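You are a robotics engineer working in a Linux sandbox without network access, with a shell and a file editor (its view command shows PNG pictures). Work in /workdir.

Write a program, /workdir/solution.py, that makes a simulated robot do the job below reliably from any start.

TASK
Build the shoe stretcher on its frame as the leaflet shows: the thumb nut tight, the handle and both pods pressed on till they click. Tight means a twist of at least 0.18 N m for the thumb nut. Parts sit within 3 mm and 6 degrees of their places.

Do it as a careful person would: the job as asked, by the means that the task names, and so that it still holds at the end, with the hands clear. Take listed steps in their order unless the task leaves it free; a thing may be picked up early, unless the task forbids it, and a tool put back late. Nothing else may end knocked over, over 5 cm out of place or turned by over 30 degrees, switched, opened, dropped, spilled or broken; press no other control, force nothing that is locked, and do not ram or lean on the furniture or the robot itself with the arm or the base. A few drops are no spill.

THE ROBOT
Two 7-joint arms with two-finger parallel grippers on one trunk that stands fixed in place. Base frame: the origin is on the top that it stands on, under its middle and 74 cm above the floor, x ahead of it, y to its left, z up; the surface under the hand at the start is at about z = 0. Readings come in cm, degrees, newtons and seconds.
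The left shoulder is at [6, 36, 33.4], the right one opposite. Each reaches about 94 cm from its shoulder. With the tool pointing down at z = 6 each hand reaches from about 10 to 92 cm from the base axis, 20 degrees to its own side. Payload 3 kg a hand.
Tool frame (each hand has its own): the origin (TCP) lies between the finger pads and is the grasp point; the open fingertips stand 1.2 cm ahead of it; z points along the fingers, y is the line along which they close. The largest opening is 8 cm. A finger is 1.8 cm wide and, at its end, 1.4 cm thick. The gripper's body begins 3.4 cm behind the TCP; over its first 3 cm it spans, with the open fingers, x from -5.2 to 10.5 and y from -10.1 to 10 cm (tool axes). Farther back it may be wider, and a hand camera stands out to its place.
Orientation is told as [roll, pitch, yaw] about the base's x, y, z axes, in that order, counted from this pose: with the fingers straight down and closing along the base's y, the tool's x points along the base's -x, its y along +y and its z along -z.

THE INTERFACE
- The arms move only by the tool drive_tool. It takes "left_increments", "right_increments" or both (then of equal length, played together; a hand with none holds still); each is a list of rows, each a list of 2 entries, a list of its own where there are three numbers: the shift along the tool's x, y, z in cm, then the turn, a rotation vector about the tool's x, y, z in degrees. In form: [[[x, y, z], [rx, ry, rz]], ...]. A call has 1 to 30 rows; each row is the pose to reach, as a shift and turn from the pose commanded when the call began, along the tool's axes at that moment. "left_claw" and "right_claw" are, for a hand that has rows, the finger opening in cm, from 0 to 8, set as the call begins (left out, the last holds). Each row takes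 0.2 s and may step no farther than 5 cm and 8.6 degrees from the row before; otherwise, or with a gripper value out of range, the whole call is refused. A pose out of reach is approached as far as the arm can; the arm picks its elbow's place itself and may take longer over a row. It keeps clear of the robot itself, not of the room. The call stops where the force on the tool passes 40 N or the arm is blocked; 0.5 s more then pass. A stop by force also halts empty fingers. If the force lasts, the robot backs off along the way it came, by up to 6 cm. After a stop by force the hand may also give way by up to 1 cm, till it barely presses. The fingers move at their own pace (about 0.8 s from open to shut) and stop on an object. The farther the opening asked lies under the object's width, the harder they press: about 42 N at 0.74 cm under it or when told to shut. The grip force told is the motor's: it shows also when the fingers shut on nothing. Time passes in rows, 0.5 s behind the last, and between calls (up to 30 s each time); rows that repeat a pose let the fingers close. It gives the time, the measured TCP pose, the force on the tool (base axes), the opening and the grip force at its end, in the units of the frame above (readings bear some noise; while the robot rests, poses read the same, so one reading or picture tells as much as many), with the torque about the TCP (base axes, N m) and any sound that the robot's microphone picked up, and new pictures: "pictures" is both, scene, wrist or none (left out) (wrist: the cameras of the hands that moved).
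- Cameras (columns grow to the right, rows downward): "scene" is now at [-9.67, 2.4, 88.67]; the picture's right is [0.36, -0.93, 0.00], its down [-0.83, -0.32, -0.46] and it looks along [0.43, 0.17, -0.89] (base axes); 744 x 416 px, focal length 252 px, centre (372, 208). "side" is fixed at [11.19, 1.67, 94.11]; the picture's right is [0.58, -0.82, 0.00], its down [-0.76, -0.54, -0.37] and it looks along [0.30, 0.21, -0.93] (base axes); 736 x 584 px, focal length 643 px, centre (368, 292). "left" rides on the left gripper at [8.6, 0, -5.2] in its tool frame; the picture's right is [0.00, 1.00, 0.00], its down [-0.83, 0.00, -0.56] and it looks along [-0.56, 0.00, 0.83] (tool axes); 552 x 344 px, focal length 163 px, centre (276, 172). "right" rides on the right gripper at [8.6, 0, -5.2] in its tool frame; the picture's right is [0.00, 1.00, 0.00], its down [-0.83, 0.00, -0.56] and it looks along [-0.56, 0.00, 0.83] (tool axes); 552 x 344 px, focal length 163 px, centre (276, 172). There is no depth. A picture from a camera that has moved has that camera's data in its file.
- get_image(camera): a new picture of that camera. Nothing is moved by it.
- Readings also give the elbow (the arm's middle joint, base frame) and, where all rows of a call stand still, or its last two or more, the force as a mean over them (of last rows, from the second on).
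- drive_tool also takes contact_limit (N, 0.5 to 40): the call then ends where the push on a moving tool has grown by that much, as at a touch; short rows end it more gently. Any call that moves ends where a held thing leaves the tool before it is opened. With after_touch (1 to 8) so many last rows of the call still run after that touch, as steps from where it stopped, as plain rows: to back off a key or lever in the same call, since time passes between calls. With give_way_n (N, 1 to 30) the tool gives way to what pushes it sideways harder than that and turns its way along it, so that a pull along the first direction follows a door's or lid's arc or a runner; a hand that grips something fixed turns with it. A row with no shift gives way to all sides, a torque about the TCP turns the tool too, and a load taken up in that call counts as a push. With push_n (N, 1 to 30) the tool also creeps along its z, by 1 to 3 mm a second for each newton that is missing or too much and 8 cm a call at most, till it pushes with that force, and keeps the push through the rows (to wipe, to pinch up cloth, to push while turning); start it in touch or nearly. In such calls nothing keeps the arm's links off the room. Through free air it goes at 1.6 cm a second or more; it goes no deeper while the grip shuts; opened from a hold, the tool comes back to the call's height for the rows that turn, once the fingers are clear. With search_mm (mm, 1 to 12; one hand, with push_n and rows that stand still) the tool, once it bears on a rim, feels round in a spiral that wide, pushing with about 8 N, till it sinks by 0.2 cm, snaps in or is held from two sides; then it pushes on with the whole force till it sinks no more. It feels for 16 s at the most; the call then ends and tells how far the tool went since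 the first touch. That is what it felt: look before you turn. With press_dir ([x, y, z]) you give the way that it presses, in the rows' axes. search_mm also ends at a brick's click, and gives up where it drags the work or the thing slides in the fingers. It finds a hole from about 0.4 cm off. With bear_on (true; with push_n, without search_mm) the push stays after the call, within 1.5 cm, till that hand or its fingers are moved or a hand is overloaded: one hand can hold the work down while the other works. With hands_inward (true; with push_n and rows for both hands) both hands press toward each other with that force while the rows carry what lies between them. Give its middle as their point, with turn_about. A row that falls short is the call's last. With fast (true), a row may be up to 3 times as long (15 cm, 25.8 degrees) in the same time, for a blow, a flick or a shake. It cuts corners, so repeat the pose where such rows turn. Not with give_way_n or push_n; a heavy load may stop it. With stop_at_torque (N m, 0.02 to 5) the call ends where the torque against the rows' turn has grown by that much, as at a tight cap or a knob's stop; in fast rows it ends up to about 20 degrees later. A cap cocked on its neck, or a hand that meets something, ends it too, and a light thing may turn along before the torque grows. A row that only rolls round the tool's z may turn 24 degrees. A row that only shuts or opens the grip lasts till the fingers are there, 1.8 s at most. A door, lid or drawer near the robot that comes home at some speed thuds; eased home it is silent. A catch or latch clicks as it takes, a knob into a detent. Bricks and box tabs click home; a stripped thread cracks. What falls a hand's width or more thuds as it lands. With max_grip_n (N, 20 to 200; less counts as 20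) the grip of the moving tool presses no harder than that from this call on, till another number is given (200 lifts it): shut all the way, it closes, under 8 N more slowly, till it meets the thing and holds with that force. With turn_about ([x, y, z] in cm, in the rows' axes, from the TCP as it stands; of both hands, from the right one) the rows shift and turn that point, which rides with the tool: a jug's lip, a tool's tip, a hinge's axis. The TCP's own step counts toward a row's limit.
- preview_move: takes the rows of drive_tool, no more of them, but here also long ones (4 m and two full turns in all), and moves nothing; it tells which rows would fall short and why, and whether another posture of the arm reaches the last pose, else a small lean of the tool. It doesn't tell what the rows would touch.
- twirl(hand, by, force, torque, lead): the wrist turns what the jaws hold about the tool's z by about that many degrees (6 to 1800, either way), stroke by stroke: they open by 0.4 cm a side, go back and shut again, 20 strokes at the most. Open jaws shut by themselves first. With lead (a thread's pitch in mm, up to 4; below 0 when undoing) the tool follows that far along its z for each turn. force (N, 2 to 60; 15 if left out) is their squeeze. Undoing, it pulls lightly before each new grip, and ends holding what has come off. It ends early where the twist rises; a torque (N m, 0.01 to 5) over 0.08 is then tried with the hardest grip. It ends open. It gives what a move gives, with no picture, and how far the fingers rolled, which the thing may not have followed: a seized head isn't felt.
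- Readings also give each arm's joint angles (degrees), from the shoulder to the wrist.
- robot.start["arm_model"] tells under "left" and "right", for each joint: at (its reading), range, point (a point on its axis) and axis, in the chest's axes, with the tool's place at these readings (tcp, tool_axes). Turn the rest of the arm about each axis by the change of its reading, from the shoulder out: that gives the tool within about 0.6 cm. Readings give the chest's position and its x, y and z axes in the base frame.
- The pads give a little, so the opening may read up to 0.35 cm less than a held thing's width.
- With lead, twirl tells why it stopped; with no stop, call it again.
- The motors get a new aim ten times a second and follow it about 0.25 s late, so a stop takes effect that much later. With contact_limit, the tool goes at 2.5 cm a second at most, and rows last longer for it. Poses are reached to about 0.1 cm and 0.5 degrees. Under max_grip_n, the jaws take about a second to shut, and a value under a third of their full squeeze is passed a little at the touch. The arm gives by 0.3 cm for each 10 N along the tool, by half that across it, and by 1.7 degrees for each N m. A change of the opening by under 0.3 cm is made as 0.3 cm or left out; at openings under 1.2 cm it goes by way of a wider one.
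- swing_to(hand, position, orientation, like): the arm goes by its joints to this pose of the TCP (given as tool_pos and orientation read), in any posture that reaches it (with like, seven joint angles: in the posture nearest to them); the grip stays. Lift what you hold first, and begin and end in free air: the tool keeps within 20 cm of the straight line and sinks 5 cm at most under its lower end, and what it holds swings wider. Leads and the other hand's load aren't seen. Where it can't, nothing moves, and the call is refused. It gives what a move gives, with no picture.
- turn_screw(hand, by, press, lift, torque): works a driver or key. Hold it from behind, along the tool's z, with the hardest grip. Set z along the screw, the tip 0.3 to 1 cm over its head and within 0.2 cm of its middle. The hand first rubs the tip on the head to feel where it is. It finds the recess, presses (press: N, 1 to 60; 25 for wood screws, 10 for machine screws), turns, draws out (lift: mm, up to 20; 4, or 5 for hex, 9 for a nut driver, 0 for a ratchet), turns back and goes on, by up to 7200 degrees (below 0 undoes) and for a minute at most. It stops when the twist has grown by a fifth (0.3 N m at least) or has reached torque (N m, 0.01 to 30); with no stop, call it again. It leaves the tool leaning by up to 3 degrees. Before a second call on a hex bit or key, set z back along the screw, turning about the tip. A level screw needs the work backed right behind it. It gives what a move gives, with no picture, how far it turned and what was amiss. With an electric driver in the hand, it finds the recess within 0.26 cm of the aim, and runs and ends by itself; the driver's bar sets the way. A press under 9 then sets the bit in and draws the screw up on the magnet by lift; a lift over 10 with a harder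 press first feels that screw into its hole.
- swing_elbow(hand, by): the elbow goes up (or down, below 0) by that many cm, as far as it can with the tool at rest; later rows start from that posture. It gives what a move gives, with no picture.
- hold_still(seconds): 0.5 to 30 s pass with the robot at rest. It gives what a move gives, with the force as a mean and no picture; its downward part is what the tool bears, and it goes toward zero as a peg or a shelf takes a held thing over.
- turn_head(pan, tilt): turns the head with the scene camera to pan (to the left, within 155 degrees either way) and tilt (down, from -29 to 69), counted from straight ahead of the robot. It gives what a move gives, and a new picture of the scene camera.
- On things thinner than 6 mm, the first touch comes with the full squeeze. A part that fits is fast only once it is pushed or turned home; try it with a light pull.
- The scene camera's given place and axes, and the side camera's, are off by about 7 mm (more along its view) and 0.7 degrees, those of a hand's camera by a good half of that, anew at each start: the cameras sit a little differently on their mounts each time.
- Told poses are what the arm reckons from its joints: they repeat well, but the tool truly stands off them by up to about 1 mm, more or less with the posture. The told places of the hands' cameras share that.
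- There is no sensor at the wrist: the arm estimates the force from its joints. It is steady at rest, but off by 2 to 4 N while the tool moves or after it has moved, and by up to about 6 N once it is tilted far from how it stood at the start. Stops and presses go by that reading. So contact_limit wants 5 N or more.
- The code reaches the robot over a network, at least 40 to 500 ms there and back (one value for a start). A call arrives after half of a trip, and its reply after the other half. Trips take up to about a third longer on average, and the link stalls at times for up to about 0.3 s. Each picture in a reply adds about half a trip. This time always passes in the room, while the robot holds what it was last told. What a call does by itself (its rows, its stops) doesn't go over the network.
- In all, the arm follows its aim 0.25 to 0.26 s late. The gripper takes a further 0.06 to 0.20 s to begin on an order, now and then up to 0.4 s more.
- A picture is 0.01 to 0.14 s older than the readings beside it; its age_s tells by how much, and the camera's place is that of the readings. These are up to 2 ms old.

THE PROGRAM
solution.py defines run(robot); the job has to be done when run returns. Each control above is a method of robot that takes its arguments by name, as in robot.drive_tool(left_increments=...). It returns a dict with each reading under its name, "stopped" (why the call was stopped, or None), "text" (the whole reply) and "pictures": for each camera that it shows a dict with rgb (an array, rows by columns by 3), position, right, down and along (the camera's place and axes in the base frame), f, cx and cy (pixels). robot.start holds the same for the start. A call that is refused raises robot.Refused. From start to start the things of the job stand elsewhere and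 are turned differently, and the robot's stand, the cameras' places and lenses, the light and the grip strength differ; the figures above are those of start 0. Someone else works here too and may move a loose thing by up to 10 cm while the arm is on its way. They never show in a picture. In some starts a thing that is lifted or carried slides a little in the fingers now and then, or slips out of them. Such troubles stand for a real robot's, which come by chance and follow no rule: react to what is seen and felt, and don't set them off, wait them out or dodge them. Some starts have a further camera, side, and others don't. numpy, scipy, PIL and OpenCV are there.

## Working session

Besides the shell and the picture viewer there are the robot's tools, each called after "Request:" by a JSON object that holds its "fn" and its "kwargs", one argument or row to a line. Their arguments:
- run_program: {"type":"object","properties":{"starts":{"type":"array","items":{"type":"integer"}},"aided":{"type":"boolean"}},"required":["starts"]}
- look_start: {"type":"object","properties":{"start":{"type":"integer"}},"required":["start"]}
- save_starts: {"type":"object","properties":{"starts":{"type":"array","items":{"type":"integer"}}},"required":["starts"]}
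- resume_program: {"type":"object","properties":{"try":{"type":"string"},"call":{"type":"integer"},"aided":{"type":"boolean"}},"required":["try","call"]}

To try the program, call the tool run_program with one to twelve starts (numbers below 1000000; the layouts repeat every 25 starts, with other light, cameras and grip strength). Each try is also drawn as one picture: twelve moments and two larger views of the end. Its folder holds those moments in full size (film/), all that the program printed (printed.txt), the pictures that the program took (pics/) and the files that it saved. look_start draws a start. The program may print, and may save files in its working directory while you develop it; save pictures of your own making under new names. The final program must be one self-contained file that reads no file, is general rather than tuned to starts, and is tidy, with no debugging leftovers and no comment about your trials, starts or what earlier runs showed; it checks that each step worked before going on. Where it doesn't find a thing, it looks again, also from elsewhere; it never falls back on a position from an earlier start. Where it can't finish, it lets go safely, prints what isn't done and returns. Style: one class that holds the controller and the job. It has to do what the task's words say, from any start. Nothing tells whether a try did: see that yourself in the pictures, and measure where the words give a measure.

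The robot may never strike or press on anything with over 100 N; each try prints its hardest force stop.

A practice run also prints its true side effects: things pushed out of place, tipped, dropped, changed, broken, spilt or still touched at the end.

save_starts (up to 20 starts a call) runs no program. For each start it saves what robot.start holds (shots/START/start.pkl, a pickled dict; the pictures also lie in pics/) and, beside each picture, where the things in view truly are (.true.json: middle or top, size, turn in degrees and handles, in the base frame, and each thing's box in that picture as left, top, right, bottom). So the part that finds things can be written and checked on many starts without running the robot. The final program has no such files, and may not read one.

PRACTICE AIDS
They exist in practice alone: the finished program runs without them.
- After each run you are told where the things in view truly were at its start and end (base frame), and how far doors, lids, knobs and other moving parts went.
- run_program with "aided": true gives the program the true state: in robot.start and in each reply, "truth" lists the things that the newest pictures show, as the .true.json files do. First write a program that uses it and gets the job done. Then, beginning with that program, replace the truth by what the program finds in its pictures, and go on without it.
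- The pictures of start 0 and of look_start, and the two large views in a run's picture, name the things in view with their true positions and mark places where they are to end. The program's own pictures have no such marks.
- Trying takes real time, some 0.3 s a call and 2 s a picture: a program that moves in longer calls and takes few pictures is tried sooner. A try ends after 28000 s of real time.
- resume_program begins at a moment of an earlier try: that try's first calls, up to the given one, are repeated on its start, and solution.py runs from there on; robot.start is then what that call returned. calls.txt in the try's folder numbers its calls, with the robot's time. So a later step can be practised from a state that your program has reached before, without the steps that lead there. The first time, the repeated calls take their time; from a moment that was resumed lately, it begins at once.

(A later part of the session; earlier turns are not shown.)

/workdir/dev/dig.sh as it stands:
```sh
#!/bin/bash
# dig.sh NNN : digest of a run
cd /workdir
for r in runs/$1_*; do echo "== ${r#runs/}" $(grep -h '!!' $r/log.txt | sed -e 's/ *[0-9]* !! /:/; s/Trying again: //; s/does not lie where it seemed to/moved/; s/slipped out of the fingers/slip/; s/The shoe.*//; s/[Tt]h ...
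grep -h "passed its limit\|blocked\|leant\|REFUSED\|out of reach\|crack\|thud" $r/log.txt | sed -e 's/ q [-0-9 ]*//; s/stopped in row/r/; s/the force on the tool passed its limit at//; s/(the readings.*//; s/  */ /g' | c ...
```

```bash
cd /workdir; ls; cat mk.sh; wc -l src/*; dev/dig.sh 042 2>&1 | head -120
```

```text
__pycache__
dev
mk.sh
pics
runs
shots
solution.py
src
start0
t_truth.py
#!/bin/bash
# mk.sh [dev [extra]] : builds solution.py
cd /workdir; cat src/[a-y]_*.py > solution.py
[ -n "$1" ] && cat dev/tail.py $2 >> solution.py
python -m py_compile solution.py && wc -l solution.py
   102 src/a_math.py
   172 src/b_shapes.py
    73 src/c_arm.py
   323 src/d_vision.py
   116 src/e_parts.py
   470 src/f_plan.py
   179 src/g_see.py
   586 src/h_job.py
  2021 total
== 042_start609 314: cpu 240 | tw 7.87 TQ 453:5
== 042_start617 97:right half slip. 131:right half did not come between fingers. 346:handle moved. 430: cpu 471 | tw 7.7 720:6 7.78 TQ 133:3
== 042_start622 45:left half slip. 275:blue pod moved. 296:no way to a pose was found. 305:no way to a pose was found. 313:no way to a pose was found. 363: cpu 398 | tw 7.83 TQ 62:2
== 042_start623 89:left half has turned in fingers. 181:heel slip. 398: cpu 394 | tw 7.81 TQ 2:2
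== 042_start624 61:left half slip. 91:no way to a pose was found. 322:blue pod moved. 366: cpu 312 | tw 7.88 TQ 1:2
 61 162 . L drive incr=11 > [44.71, 24.85, 25.08] [0.3, 0.1, -79.9] F [-0.7, -0.4, -0.3] o 0.32STOP r 11 (left hand): the held thing left the tool; the commanded pose is now the {'heard': 't
363 888 . L drive incr=15 push=30 pres=[-0.0, -0.0, 1.0] > [33.93, 31.33, 6.42] [0.2, 0.1, -120.0] F [-0.3, -0.8, 3.3] o 0.03STOP r 2 (left hand): 40 N 
== 042_start626 290: cpu 219 | tw 7.99 TQ 449:5
== 042_start627 159:spindle would not go on. 166:spindle moved. 381: cpu 350 | tw 7.9 TQ 68:2
150 306 . R drive incr=13 cont=7 > [36.55, 16.2, 6.79] [0.1, 8.6, -89.8] F [-0.2, -3.2, 2.7] o 0.7STOP r 3 (right hand): 43 N (the reading 
== 042_start628 332: cpu 194 | tw 7.75 380:7 7.69 720:6 7.87 720:6 7.75 TQ 506:10
== 042_start638 113:right half moved. 365: cpu 494 | tw 7.87 TQ 11:2
290 705 . L drive incr=13 > [36.46, 28.37, 7.95] [-0.6, -0.6, -90.6] F [-2.1, 1.4, -0.6] o 2.34STOP r 13 (left hand): the arm was blocked (arm near the robot's body); the comman 
== 042_start639 40:white pod did not come between fingers. 47:white pod moved. 55:white pod did not come between fingers. 189:yoke slip. 358: cpu 362 | tw 7.88 TQ 11:2
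== 042_start640 47:white pod slip. 103:left half slip. 276:nut slip. 371:white pod moved. 417: cpu 428 | tw 7.85 TQ 165:3
== 042_start645 304: cpu 236 | tw 7.79 TQ 54:3
```

```bash
cd /workdir; cat src/h_job.py
```

```text
# ---------------------------------------------------------------- the robot at work

SURVEY = ((-16, -2, 19, 0), (2, -2, 14, 0), (24, -2, 19, 0), (29, -1, 19, -90), (3, -1, 14, -90), (-15, -1, 19, -90),
          (-14, -4, 19, -179), (0, 1, 14, -179), (22, -1, 19, -179))
SWEEP = ((0.2, 0.2), (0.2, 0.5), (0.2, 0.8), (0.5, 0.8), (0.8, 0.8), (0.75, 0.5), (0.8, 0.2), (0.5, 0.2))
PROBES = ((0, 0), (0, 0), (0.17, 0), (-0.17, 0), (0, 0.17), (0, -0.17))
SEATED = 0.22
SHOWN = 0.37
TIGHT = 0.18
TWIST = 0.3


class Fitter:
    """Drives the arms through the job, one at a time. A step that goes wrong raises RuntimeError and is tried afresh."""

    def __init__(self, robot):
        self.robot, self.state = robot, robot.start
        self.troubles = (RuntimeError, robot.Refused)
        self.arms = [arm_of(robot.start, hand) for hand in ("left", "right")]
        self.world = {}
        self.lost, self.stuck, self.fast = set(PARTS), set(), set()
        self.leads = {}
        self.mounted = []
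        self.task, self.held = None, None
        self.misses, self.doubts = Counter(), Counter()
        self.rng = np.random.default_rng(0)

    # ------------------------------------------------------------ moving

    def reading(self, key):
        return self.state[f"{self.arm.hand}_{key}"]

    @property
    def tool(self):
        return tool_pose(self.reading("tool_pos"), *self.reading("orientation"))

    @property
    def joints(self):
        return np.array([self.reading("joint angles")], float)

    @property
    def opening(self):
        return self.reading("opening")

    @property
    def load(self):
        return carry(self.held.pose, SHAPES[self.held.name].hull) if self.held else NO_LOAD

    def ground(self):
        return terrain(self.world, [self.held.name] if self.held else [])

    def listen(self, reply):
        """A click tells that the part being worked on has gone home."""
        if self.task in CLICKING and any(word in str(reply.get("heard")) for word in ("snap", "click")):
            self.fast.add(self.task)

    def note(self, state):
        """Takes in the reply to a move and notices a part that has slipped."""
        self.state = state
        self.listen(state)
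        if self.held and (self.opening < 0.3 or "left the tool" in (state["stopped"] or "")):
            name = self.held.name
            self.world[name], self.held = self.tool @ self.held.pose, None
            self.lost.add(name)
            raise RuntimeError(f"the {name} slipped out of the fingers")

    def drive(self, path, opening=None, **options):
        """Plays poses as rows and tells whether all of them were played."""
        if opening is not None:
            options[f"{self.arm.hand}_claw"] = float(np.clip(opening, 0, 8))
        for first in range(0, len(path), 20):
            rows = [step_of(inv(self.tool) @ T).reshape(2, 3).tolist() for T in path[first:first + 20]]
            self.note(self.robot.drive_tool(**{f"{self.arm.hand}_increments": rows}, **options))
            if self.state["stopped"] or any("out of reach" in key for key in self.state):
                return False
        return True

    def move(self, *goals, **options):
        """Goes through free air and tells whether the arm got there."""
        arrived = self.drive(through(self.tool, *goals), **options)
        if "passed its limit" in (self.state["stopped"] or ""):
            raise RuntimeError("the hand ran into something")
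        return arrived

    def ease(self, goal, force=8, step=0.35):
        """Moves gently, creeping over the last of the way, and stops at a touch."""
        path = [self.tool, *line(self.tool, goal, step, 2)]
        return self.drive(path[1:-2] + line(path[-3:][0], goal, 0.12, 2), contact_limit=force)

    def set_fingers(self, opening):
        self.drive([self.tool], opening)

    def travel(self, goal, ahead=(), opening=None, hint=np.zeros((0, 7))):
        """Goes to a pose clear of everything, in a posture from which the poses ahead can be followed."""
        ground = self.ground()
        for _ in range(3):
            now = leeway(self.arm, ground, self.joints)[0]
            for way in ways(ground, self.tool, goal, max(self.opening, opening or 0), self.load):
                least, joints = follow(self.arm, ground, self.joints, through(self.tool, *way, goal))
                if least[0] > min(0, now - 0.2) and follow(self.arm, ground, joints, ahead)[0] > 0:
                    if way[0][2, 3] > self.tool[2, 3] + 0.3:
                        self.move(way[0])
                    if self.move(*way[1:], goal, opening=opening):
                        return
                    break
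            if not self.swing(ground, *arrivals(self.arm, ground, goal, ahead, hint)):
                break
            if self.move(*way_out(self.arm, ground, goal, self.load)[::-1], goal, opening=opening):
                return
        raise RuntimeError("no way to a pose was found")

    def swing(self, ground, ends, leeways):
        """Swings the arm, high over the table, into one of some postures; tells whether it got there."""
        for tried in range(min(len(ends) + 1, 4) if len(ends) else 0):
            self.drive(way_out(self.arm, ground, self.tool, self.load))
            for stops in islice(swings(self.arm, ground, self.joints[0], ends, leeways), tried, tried + 1):
                with suppress(self.robot.Refused):
                    for joints, tool in zip(stops, forward(self.arm, stops)[0]):
                        angles = Rotation.from_matrix((tool @ DOWN)[:3, :3]).as_euler("xyz", degrees=True)
                        self.note(self.robot.swing_to(hand=self.arm.hand, position=tool[:3, 3].tolist(),
                                                      orientation=angles.tolist(), like=joints.tolist()))
                    return True
        return False

    def park(self):
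        parked = np.array([PARKED[self.arm.hand]], float)
        if not self.swing(self.ground(), parked, np.zeros(1)):
            self.travel(forward(self.arm, parked)[0][0])

    def use(self, arm):
        if arm is not self.arm:
            self.park()
            self.arm = arm

    def visit(self, goals, onward, opening):
        """Takes an arm to one of some poses, from which it can go on by a shift; gives that pose."""
        ground = self.ground()
        for arm in sorted(self.arms, key=lambda arm: arm is not self.arm):
            costs = cramp(arm, ground, goals, opening, opening) + turns_between(self.tool[None], goals)[0] / 45 + goals[:, 2, 3] / 2
            for goal in goals[np.argsort(costs)[:min(np.isfinite(costs).sum(), 5)]]:
                ahead = through(goal, shifted(goal, onward))
                if len(arrivals(arm, ground, goal, ahead, self.joints)[0]):
                    with suppress(RuntimeError):
                        self.use(arm)
                        self.travel(goal, ahead, opening)
                        return goal
        raise RuntimeError("no arm gets to a place")

    # ------------------------------------------------------------ looking

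    def look(self):
        reply = self.robot.get_image(camera=self.arm.hand)
        self.listen(reply)
        return make_view(reply["pictures"][self.arm.hand], self.tool, self.opening, self.arm.mount)

    def peek(self, place, yaws):
        """A list with a picture of a place, taken with one of some headings of the hand; empty if no arm gets there."""
        with suppress(RuntimeError):
            self.visit(lookouts(self.ground(), place, yaws), 0 * UP, 8)
            return [self.look()]
        return []

    def place(self, name, T):
        """Notes where a thing is. If it lies on its holder, that and the other part on it have come along."""
        before, self.world[name] = self.world.get(name, T), T
        self.lost.discard(name)
        if on_holder(name, self.world):
            holder, choices = HOLDERS[name][0], holders_under(name, T)
            old = self.world.get(holder, choices[0])
            self.world[holder] = min(choices, key=lambda H: apart(H, old)[1])
            for other in mates(name, self.world) if apart(before, T)[0] > 0.8 else ():
                self.world[other] = self.world[holder] @ inv(old) @ self.world[other]

    def search(self, name, views, area, hints=(), tries=(0,), leniency=0):
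        """Looks for a thing in an area of the pictures, once for each looseness. A doubtful match is kept as a lead."""
        others, fits = {other: T for other, T in self.world.items() if other not in self.lost}, []
        hints = [*hints] + [H @ pose((HOLDERS[name][1], 0, 0)) @ PARTS[name].stances[0]
                            for other in mates(name, others) for H in holders_under(other, others[other])]
        for loose in tries:
            fits.append(best_in(name, stance_groups(name, name in self.world, loose), views, area, others, loose, self.rng, hints))
            if fits[-1][0] > FOUND:
                break
        score, self.leads[name] = max(fits, key=lambda fit: fit[0])
        if score > FOUND - leniency:
            self.place(name, self.leads.pop(name))
        return name not in self.leads

    def bench(self):
        return self.world["frame"][:2, 3] + ((-30, -27), (29, 38))

    def survey(self):
        """Finds the frame, sets the cameras right by it and finds the parts round it."""
        left, right = self.arms
        self.arm = right
        self.move(at_height(self.tool, 36), forward(right, np.array([PARKED["right"]]))[0][0])
        self.arm = left
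        for (x, leniency), y in product(((36, 0), (42, 0.1), (31, 0.2)), (22, 45, 0)):
            self.move(tool_pose((x, y, 32)))
            if self.search("frame", [self.look()], ((15, y - 42), (55, y + 42)), leniency=leniency):
                break
        else:
            raise RuntimeError("the frame was not found")
        views = []
        for dy, dx, z, yaw in SURVEY:
            x, y = self.world["frame"][:2, 3] + (dx, dy)
            self.move(tool_pose((x, y, z), yaw=max(yaw, np.degrees(np.arctan2(y - 36, x - 6)) - 200)))
            views.append(self.look())
        _, self.world["frame"], left.mount = calibrate(self.world["frame"], views, left.mount, self.rng)
        views += self.calibrate_right()
        for name in ("spindle", "wheel", "handle", "yoke", *HALVES, "heel", "nut", *SOCKETS):
            self.search(name, views, self.bench(), tries=(0, 0, 0))

    def calibrate_right(self):
        """Sets the right hand's camera right and gives its pictures. That arm stays unused if it can't see the frame well."""
        frame, right, views = self.world["frame"], self.arms.pop(), []
        if norm(frame[:2, 3] - right.base) < 75:
            self.use(right)
            for yaw in (-90, 0, 90, 170):
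                with suppress(RuntimeError):
                    self.travel(tool_pose((*frame[:2, 3] - (0, 3), 15), yaw=yaw))
                    views.append(self.look())
        if len(views) > 2:
            fit, _, right.mount = calibrate(frame, views, right.mount, self.rng)
            if fit > 0.55:
                self.arms.append(right)
                return views
        self.use(self.arms[0])
        return []

    def find(self, name):
        """Looks for a part from several sides of the place where it seemed to be, and then all over the bench."""
        views, lead = [], self.leads.pop(name, self.world.get(name))
        centre, hints = carry(lead, SHAPES[name].centre), [lead]
        seat = nearest_seat(name, lead, self.world["frame"])
        for yaw in heading(self.tool @ DOWN) + np.array([0, -90, 90, 180]):
            for view in self.peek(centre, yaw + np.array([0, -30, 30])):
                views.append(view)
                if norm((seat[:3, 3] - centre)[:2]) < 8:
                    hints.append(seated_seen(name, seat, self.world, view)[1])
                if len(views) > 1 and self.search(name, views, (centre - 13, centre + 13), hints, [int(len(views) > 2)]):
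                    return
        low, high = self.bench()
        for shares in SWEEP:
            views += self.peek(np.r_[low + (high - low) * self.rng.normal(shares, 0.04), 0], np.arange(0, 360, 45))
        hints.append(self.leads.get(name, lead))
        if not self.search(name, views, self.bench(), hints, (0, 0, 0, 1, 1), 0.08 * min(self.doubts[name], 4)):
            self.doubts[name] += 1
            raise RuntimeError(f"the {name} was not found")

    def measure(self):
        """The pose of the held part and that of its seat, both from one picture."""
        held, view = self.held, self.look()
        held.support, self.world[held.name] = held_seen(held.name, self.tool @ held.pose, self.world, view)
        held.pose = inv(self.tool) @ self.world[held.name]
        frame = assembly_seen(self.world, self.mounted, view)
        return self.world[held.name], nearest_seat(held.name, self.world[held.name], frame)

    def track(self, view):
        """The frame's pose in a picture. It has play in its tray, so its place and that of all on it are kept up."""
        frame = assembly_seen(self.world, self.mounted, view)
        level = at_height(pose(frame[:3, 3], yaw=heading(frame)), 0)
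        motion = self.world["frame"] @ nudge(step_of(inv(self.world["frame"]) @ level) / 2) @ inv(self.world["frame"])
        self.world.update({other: motion @ self.world[other] for other in ("frame", *self.mounted)})
        return frame

    def check(self, name):
        """How far a part that was let go still is from its seat. The spindle's height shows only from the side."""
        sideways = heading(self.world["frame"]) + np.array([60, 90, 120, -60, -90, -120])
        views = self.peek(carry(self.world[name], PARTS[name].press), sideways) if name == "spindle" else []
        view = views[0] if views else self.look()
        seat = nearest_seat(name, self.world[name], self.track(view))
        score, T = seated_seen(name, seat, self.world, view)
        if score < SHOWN:
            self.lost.add(name)
            raise RuntimeError(f"the {name} does not show on its seat")
        self.world[name] = T
        return lag(name, T, seat, way_of(name, self.world))

    # ------------------------------------------------------------ taking and putting down

    def approach(self, name, move):
        """Hovers over a part and gives the tool pose that meets it, or None if it no longer lies as the move has it.

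        Each such doubt makes the next look less strict, so that views that disagree don't hold up the job.
        """
        hover = backed(move.take)
        self.use(move.arm)
        self.travel(hover, through(hover, move.take) + move.path, move.grip.opening, move.postures)
        seen = still_there(name, self.world, self.look(), 0.15 + 0.08 * self.doubts[name], self.rng)
        if seen is None:
            self.doubts[name] += 1
            self.lost.add(name)
            return None
        self.world[name] = min(seen @ PARTS[name].alike, key=lambda T: apart(T @ move.grip.tool, move.take)[1])
        take = self.world[name] @ move.grip.tool
        shift, turn = apart(take, move.take)
        if shift > 0.6 or turn > 12 + 6 * min(self.doubts[name], 3):
            self.doubts[name] += turn > 12
            return None
        self.move(backed(take, 3))
        return take

    def shove(self, name, move, start):
        slide = move.put[:3, 3] - move.take[:3, 3]
        self.lost.add(name)
        clear = self.ease(start)
        if clear:
            self.ease(shifted(start, slide), 12)
            self.world[name] = move.end
            self.move(shifted(self.tool, -0.4 * unit(slide)))
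        self.back_out()
        if not clear:
            raise RuntimeError(f"the fingers did not get behind the {name}")
        self.lost.update(move.near)
        for other in move.near:
            self.find(other)

    def pick(self, name, grip, take):
        """Takes hold of a part; one that is stuck on the frame is drawn off."""
        if self.ease(take, 10) or apart(self.tool, take)[0] < 0.35:
            self.set_fingers(0)
        if not max(grip.width - 0.7, 0.3) < self.opening < grip.width + grip.play:
            self.set_fingers(grip.opening)
            self.back_out()
            raise RuntimeError(f"the {name} did not come between the fingers")
        _, T = best_fit(name, [take @ grip.holds], self.look(), self.world, (0.15, 0.15, 0.04, 1.5, 1.5, 4), None)
        self.held = Record(name=name, grip=grip, origin=take @ grip.holds, pose=inv(self.tool) @ T)
        if name in self.stuck:
            self.stuck.remove(name)
            self.ease(shifted(self.tool, -way_of(name, self.world) * (PARTS[name].gate + GATE_GAP)), 15)

    def let_go(self, gap):
        name = self.held.name
        self.world[name], self.held = self.tool @ self.held.pose, None
        self.set_fingers(self.opening + gap)

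    def back_out(self):
        self.drive(line(self.tool, backed(self.tool), 1.2, 2))

    def put_down(self, end):
        name = self.held.name
        self.travel(raised(end @ inv(self.held.pose), 2), [end @ inv(self.held.pose)])
        self.measure()
        put = end @ inv(self.held.pose)
        self.move(raised(put, 1))
        self.ease(raised(put, -0.05))
        self.let_go(1.2)
        self.back_out()
        self.world[name] = end

    def put_back(self):
        """Puts the held part down where it was taken or, failing that, on whatever lies under it."""
        with suppress(*self.troubles):
            self.put_down(self.held.origin)
        if self.held:
            self.ease(raised(self.tool, -carry(self.tool, self.load)[:, 2].min()))
            self.let_go(1.2)
            self.back_out()

    # ------------------------------------------------------------ mounting

    def aim(self, name, way, aside):
        """Brings the held part in line with its seat, just before it meets anything; gives its lag.

        Tiny moves stick, so each correction comes with a run-up.
        """
        item = PARTS[name]
        for remaining in range(4, -1, -1):
            T, seat = self.measure()
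            if apart(self.held.pose, self.held.grip.holds)[1] > 20 or self.held.support < SHOWN:
                raise RuntimeError(f"the {name} has turned in the fingers")
            goal = shifted(seat, aside - way * (item.gate + GATE_GAP))
            miss = carry(goal, item.lead) - carry(T, item.lead)
            straight = apart(T, goal)[1] < item.lax
            if not remaining or (straight and norm(np.cross(miss, way)) < 0.07 and abs(miss @ way) < 0.3):
                return lag(name, T, seat, way)
            tool = shifted(self.tool, miss) if straight else goal @ inv(self.held.pose)
            self.move(shifted(tool, -way * RUN_UP), tool)

    def advance(self, name, way, distance, force, step):
        """Moves the held part along its way till it touches; gives its lag."""
        self.ease(shifted(self.tool, way * distance), force, step)
        return lag(name, *self.measure(), way)

    def feel(self, name, way, force, reach):
        """Feels round with the held part till it sinks in; gives its lag."""
        self.push(way, force, search_mm=reach)
        return lag(name, *self.measure(), way)

    def insert(self, name, move):
        """Brings the held part onto its pins or into its hole, and on as far as it goes under a light push."""
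        item, way = PARTS[name], way_of(name, self.world)
        before = shifted(move.put, -way * (item.gate + GATE_GAP + RUN_UP - item.drop))
        self.travel(before, through(before, move.put))
        inside = item.gate - item.entry
        for _ in range(4):
            probe = np.insert(PROBES[self.misses[name] % len(PROBES)], np.abs(item.way).argmax(), 0)
            left = self.aim(name, way, self.world["frame"][:3, :3] @ probe)
            left = self.feel(name, way, 18, 3) if name == "handle" else self.advance(name, way, left - inside, 7, 0.15)
            if inside + 0.25 < left and name in ("heel", "yoke", *SOCKETS):
                left = self.feel(name, way, 10, 4)
            elif inside + 0.25 < left < item.gate - 0.12:
                left = self.advance(name, way, left - inside, 13, 0.15)
            if left < inside + 0.25 or name in self.fast:
                break
            self.misses[name] += 1
            self.move(shifted(self.tool, -way * (item.gate + GATE_GAP + RUN_UP - left)))
        else:
            raise RuntimeError(f"the {name} would not go on")
        for force in (9, 14):
            if left > item.drop + 0.15 and name not in ("nut", *SOCKETS):
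                left = self.advance(name, way, left - item.drop, force, 0.3)

    def shake_down(self, name):
        """Swings a toe half to and fro between the open fingers till it finds its short pin."""
        middle = self.tool
        for reach in (0.5, 0.9):
            if self.check(name) > 0.5:
                for side in (1, -1, 0):
                    self.ease(middle @ pose((0, side * reach, 0)), 7, 0.15)

    def push(self, way, force=30, **options):
        self.drive([self.tool] * 15, push_n=force, press_dir=(way @ self.tool[:3, :3]).tolist(), **options)

    def press(self, name):
        """Presses a part home with the shut fingers."""
        way, seat = way_of(name, self.world), seat_of(name, self.world)
        point = carry(seat, PARTS[name].press) - way * lag(name, self.world[name], seat, way)
        level = abs(way[2]) < 0.5
        touch = point + (0.6 * UP - 0.95 * way if level else 1.2 * UP)
        start = self.visit(np.array([tool_pose(touch - 2 * way, yaw=heading(self.world["frame"]) + yaw)
                                     for yaw in range(0, 360, 180 if level else 30)]), 2.5 * way, 0)
        self.ease(shifted(start, 2.1 * way))
        if name in CLICKING:
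            self.push(way)
        else:
            self.ease(shifted(self.tool, way * PARTS[name].gate), 15, 0.15)
        self.move(start, raised(start, 2))

    def tighten(self):
        """Turns the nut, which is between the fingers, down its stud. The twist counts only with the fingers clear of the pins."""
        seat = seat_of("nut", self.world)[:3, 3]
        for height in (1.4, 1.2, *[1.05] * 6):
            self.note(self.robot.twirl(hand=self.arm.hand, by=720, force=20, torque=TWIST, lead=1.0))
            why = self.state["stopped"] or ""
            twist = TWIST if "torque asked" in why else max(map(float, re.findall(r"([\d.]+) N m", why)), default=0)
            if twist > 1.2 * TIGHT and self.tool[2, 3] > seat[2] + 0.75:
                self.fast.add("nut")
            if "nut" in self.fast or self.opening < 1:
                break
            self.set_fingers(3.7)
            self.move(tool_pose(seat + height * UP, yaw=heading(self.tool @ DOWN)))

    def mount(self, name, move):
        """Mounts the held part and lets go of it."""
        self.insert(name, move)
        if name == "handle" and name not in self.fast:
            self.push(way_of(name, self.world))
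        if name == "nut":
            self.world[name], self.held = self.tool @ self.held.pose, None
            self.tighten()
        elif name in HALVES:
            self.let_go(0.5)
            self.shake_down(name)
        else:
            self.let_go(0.7)
        self.back_out()

    def home(self, name):
        """Whether a part is home: a click tells that, else the picture does, and the nut has to be tight as well."""
        if name in CLICKING and name in self.fast:
            self.track(self.look())
            return True
        return self.check(name) < SEATED and (name in self.fast or name not in ("nut", *CLICKING))

    def finish(self, name):
        """Presses or turns a part that is on its way till it is home."""
        for remaining in range(3, -1, -1):
            if self.home(name):
                self.world[name] = nearest_seat(name, self.world[name], self.world["frame"])
                self.mounted.append(name)
                return
            if remaining and name == "nut":
                grip = PARTS[name].grips[0]
                goal = self.visit(backed(self.world[name] @ PARTS[name].alike @ grip.tool, 4.9), -4.5 * UP, grip.opening)
                self.fast.discard(name)
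                self.ease(backed(goal, -4.5))
                self.tighten()
                self.back_out()
            elif remaining:
                self.press(name)
        self.lost.add(name)
        if name != "nut":
            self.stuck.add(name)
        raise RuntimeError(f"the {name} would not go home")

    # ------------------------------------------------------------ the job

    def carry_out(self, name, move):
        """Shoves a part, or takes it and mounts it or puts it down elsewhere. If that fails, it goes back where it was."""
        try:
            take = self.approach(name, move)
            if take is None:
                print(f"The {name} does not lie where it seemed to.")
            elif move.kind == "shove":
                self.shove(name, move, take)
            elif move.kind == "mount":
                self.pick(name, move.grip, take)
                self.mount(name, move)
            else:
                self.pick(name, move.grip, take)
                self.put_down(move.end)
                if move.kind == "right":
                    self.lost.add(name)
            return take is not None
        except self.troubles:
            self.lost.add(name)
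            move.arm.mishaps.append(move.take)
            if self.held:
                move.arm.mishaps.append(move.put)
                self.put_back()
            raise

    def bring_on(self, name):
        self.task = name
        if name in self.lost:
            self.find(name)
        if not engaged(name, self.world):
            self.stuck.discard(name)
            self.fast.discard(name)
        if name in self.stuck or not engaged(name, self.world):
            move = next_move(self.arms, name, self.world, name in self.stuck)
            if not move:
                self.lost.add(name)
                self.stuck.discard(name)
                raise RuntimeError(f"there is no way to take the {name}")
            if not self.carry_out(name, move) or move.kind != "mount":
                return
        self.finish(name)

    def prepare(self, name):
        """Makes sure of a part's place, and takes a small part out of a place that the assembly would wall in."""
        for _ in range(4):
            try:
                if name in self.lost:
                    self.find(name)
                move = name in ("heel", "nut", *SOCKETS) and early_move(self.arms, name, self.world)
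                if not move or (self.carry_out(name, move) and move.kind == "stage"):
                    return
            except self.troubles as trouble:
                print(f"Trying again: {trouble}.")

    def work(self):
        self.survey()
        for name in sorted(ORDER, key=lambda name: name not in self.lost):
            self.prepare(name)
        for name in ORDER:
            for _ in range(16):
                try:
                    self.bring_on(name)
                except self.troubles as trouble:
                    print(f"Trying again: {trouble}.")
                if name in self.mounted:
                    break
            else:
                raise RuntimeError(f"the {name} could not be mounted")

    def run(self):
        try:
            self.work()
        except self.troubles as trouble:
            print(f"Stopped: {trouble}.")
        with suppress(*self.troubles):
            if self.held:
                self.put_back()
            if "frame" in self.world:
                self.drive(way_out(self.arm, self.ground(), self.tool))
        missing = [name for name in ORDER if name not in self.mounted]
        print(f"Not done: {', '.join(missing)}." if missing else "The shoe stretcher is built.")


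def run(robot):
    Fitter(robot).run()
```

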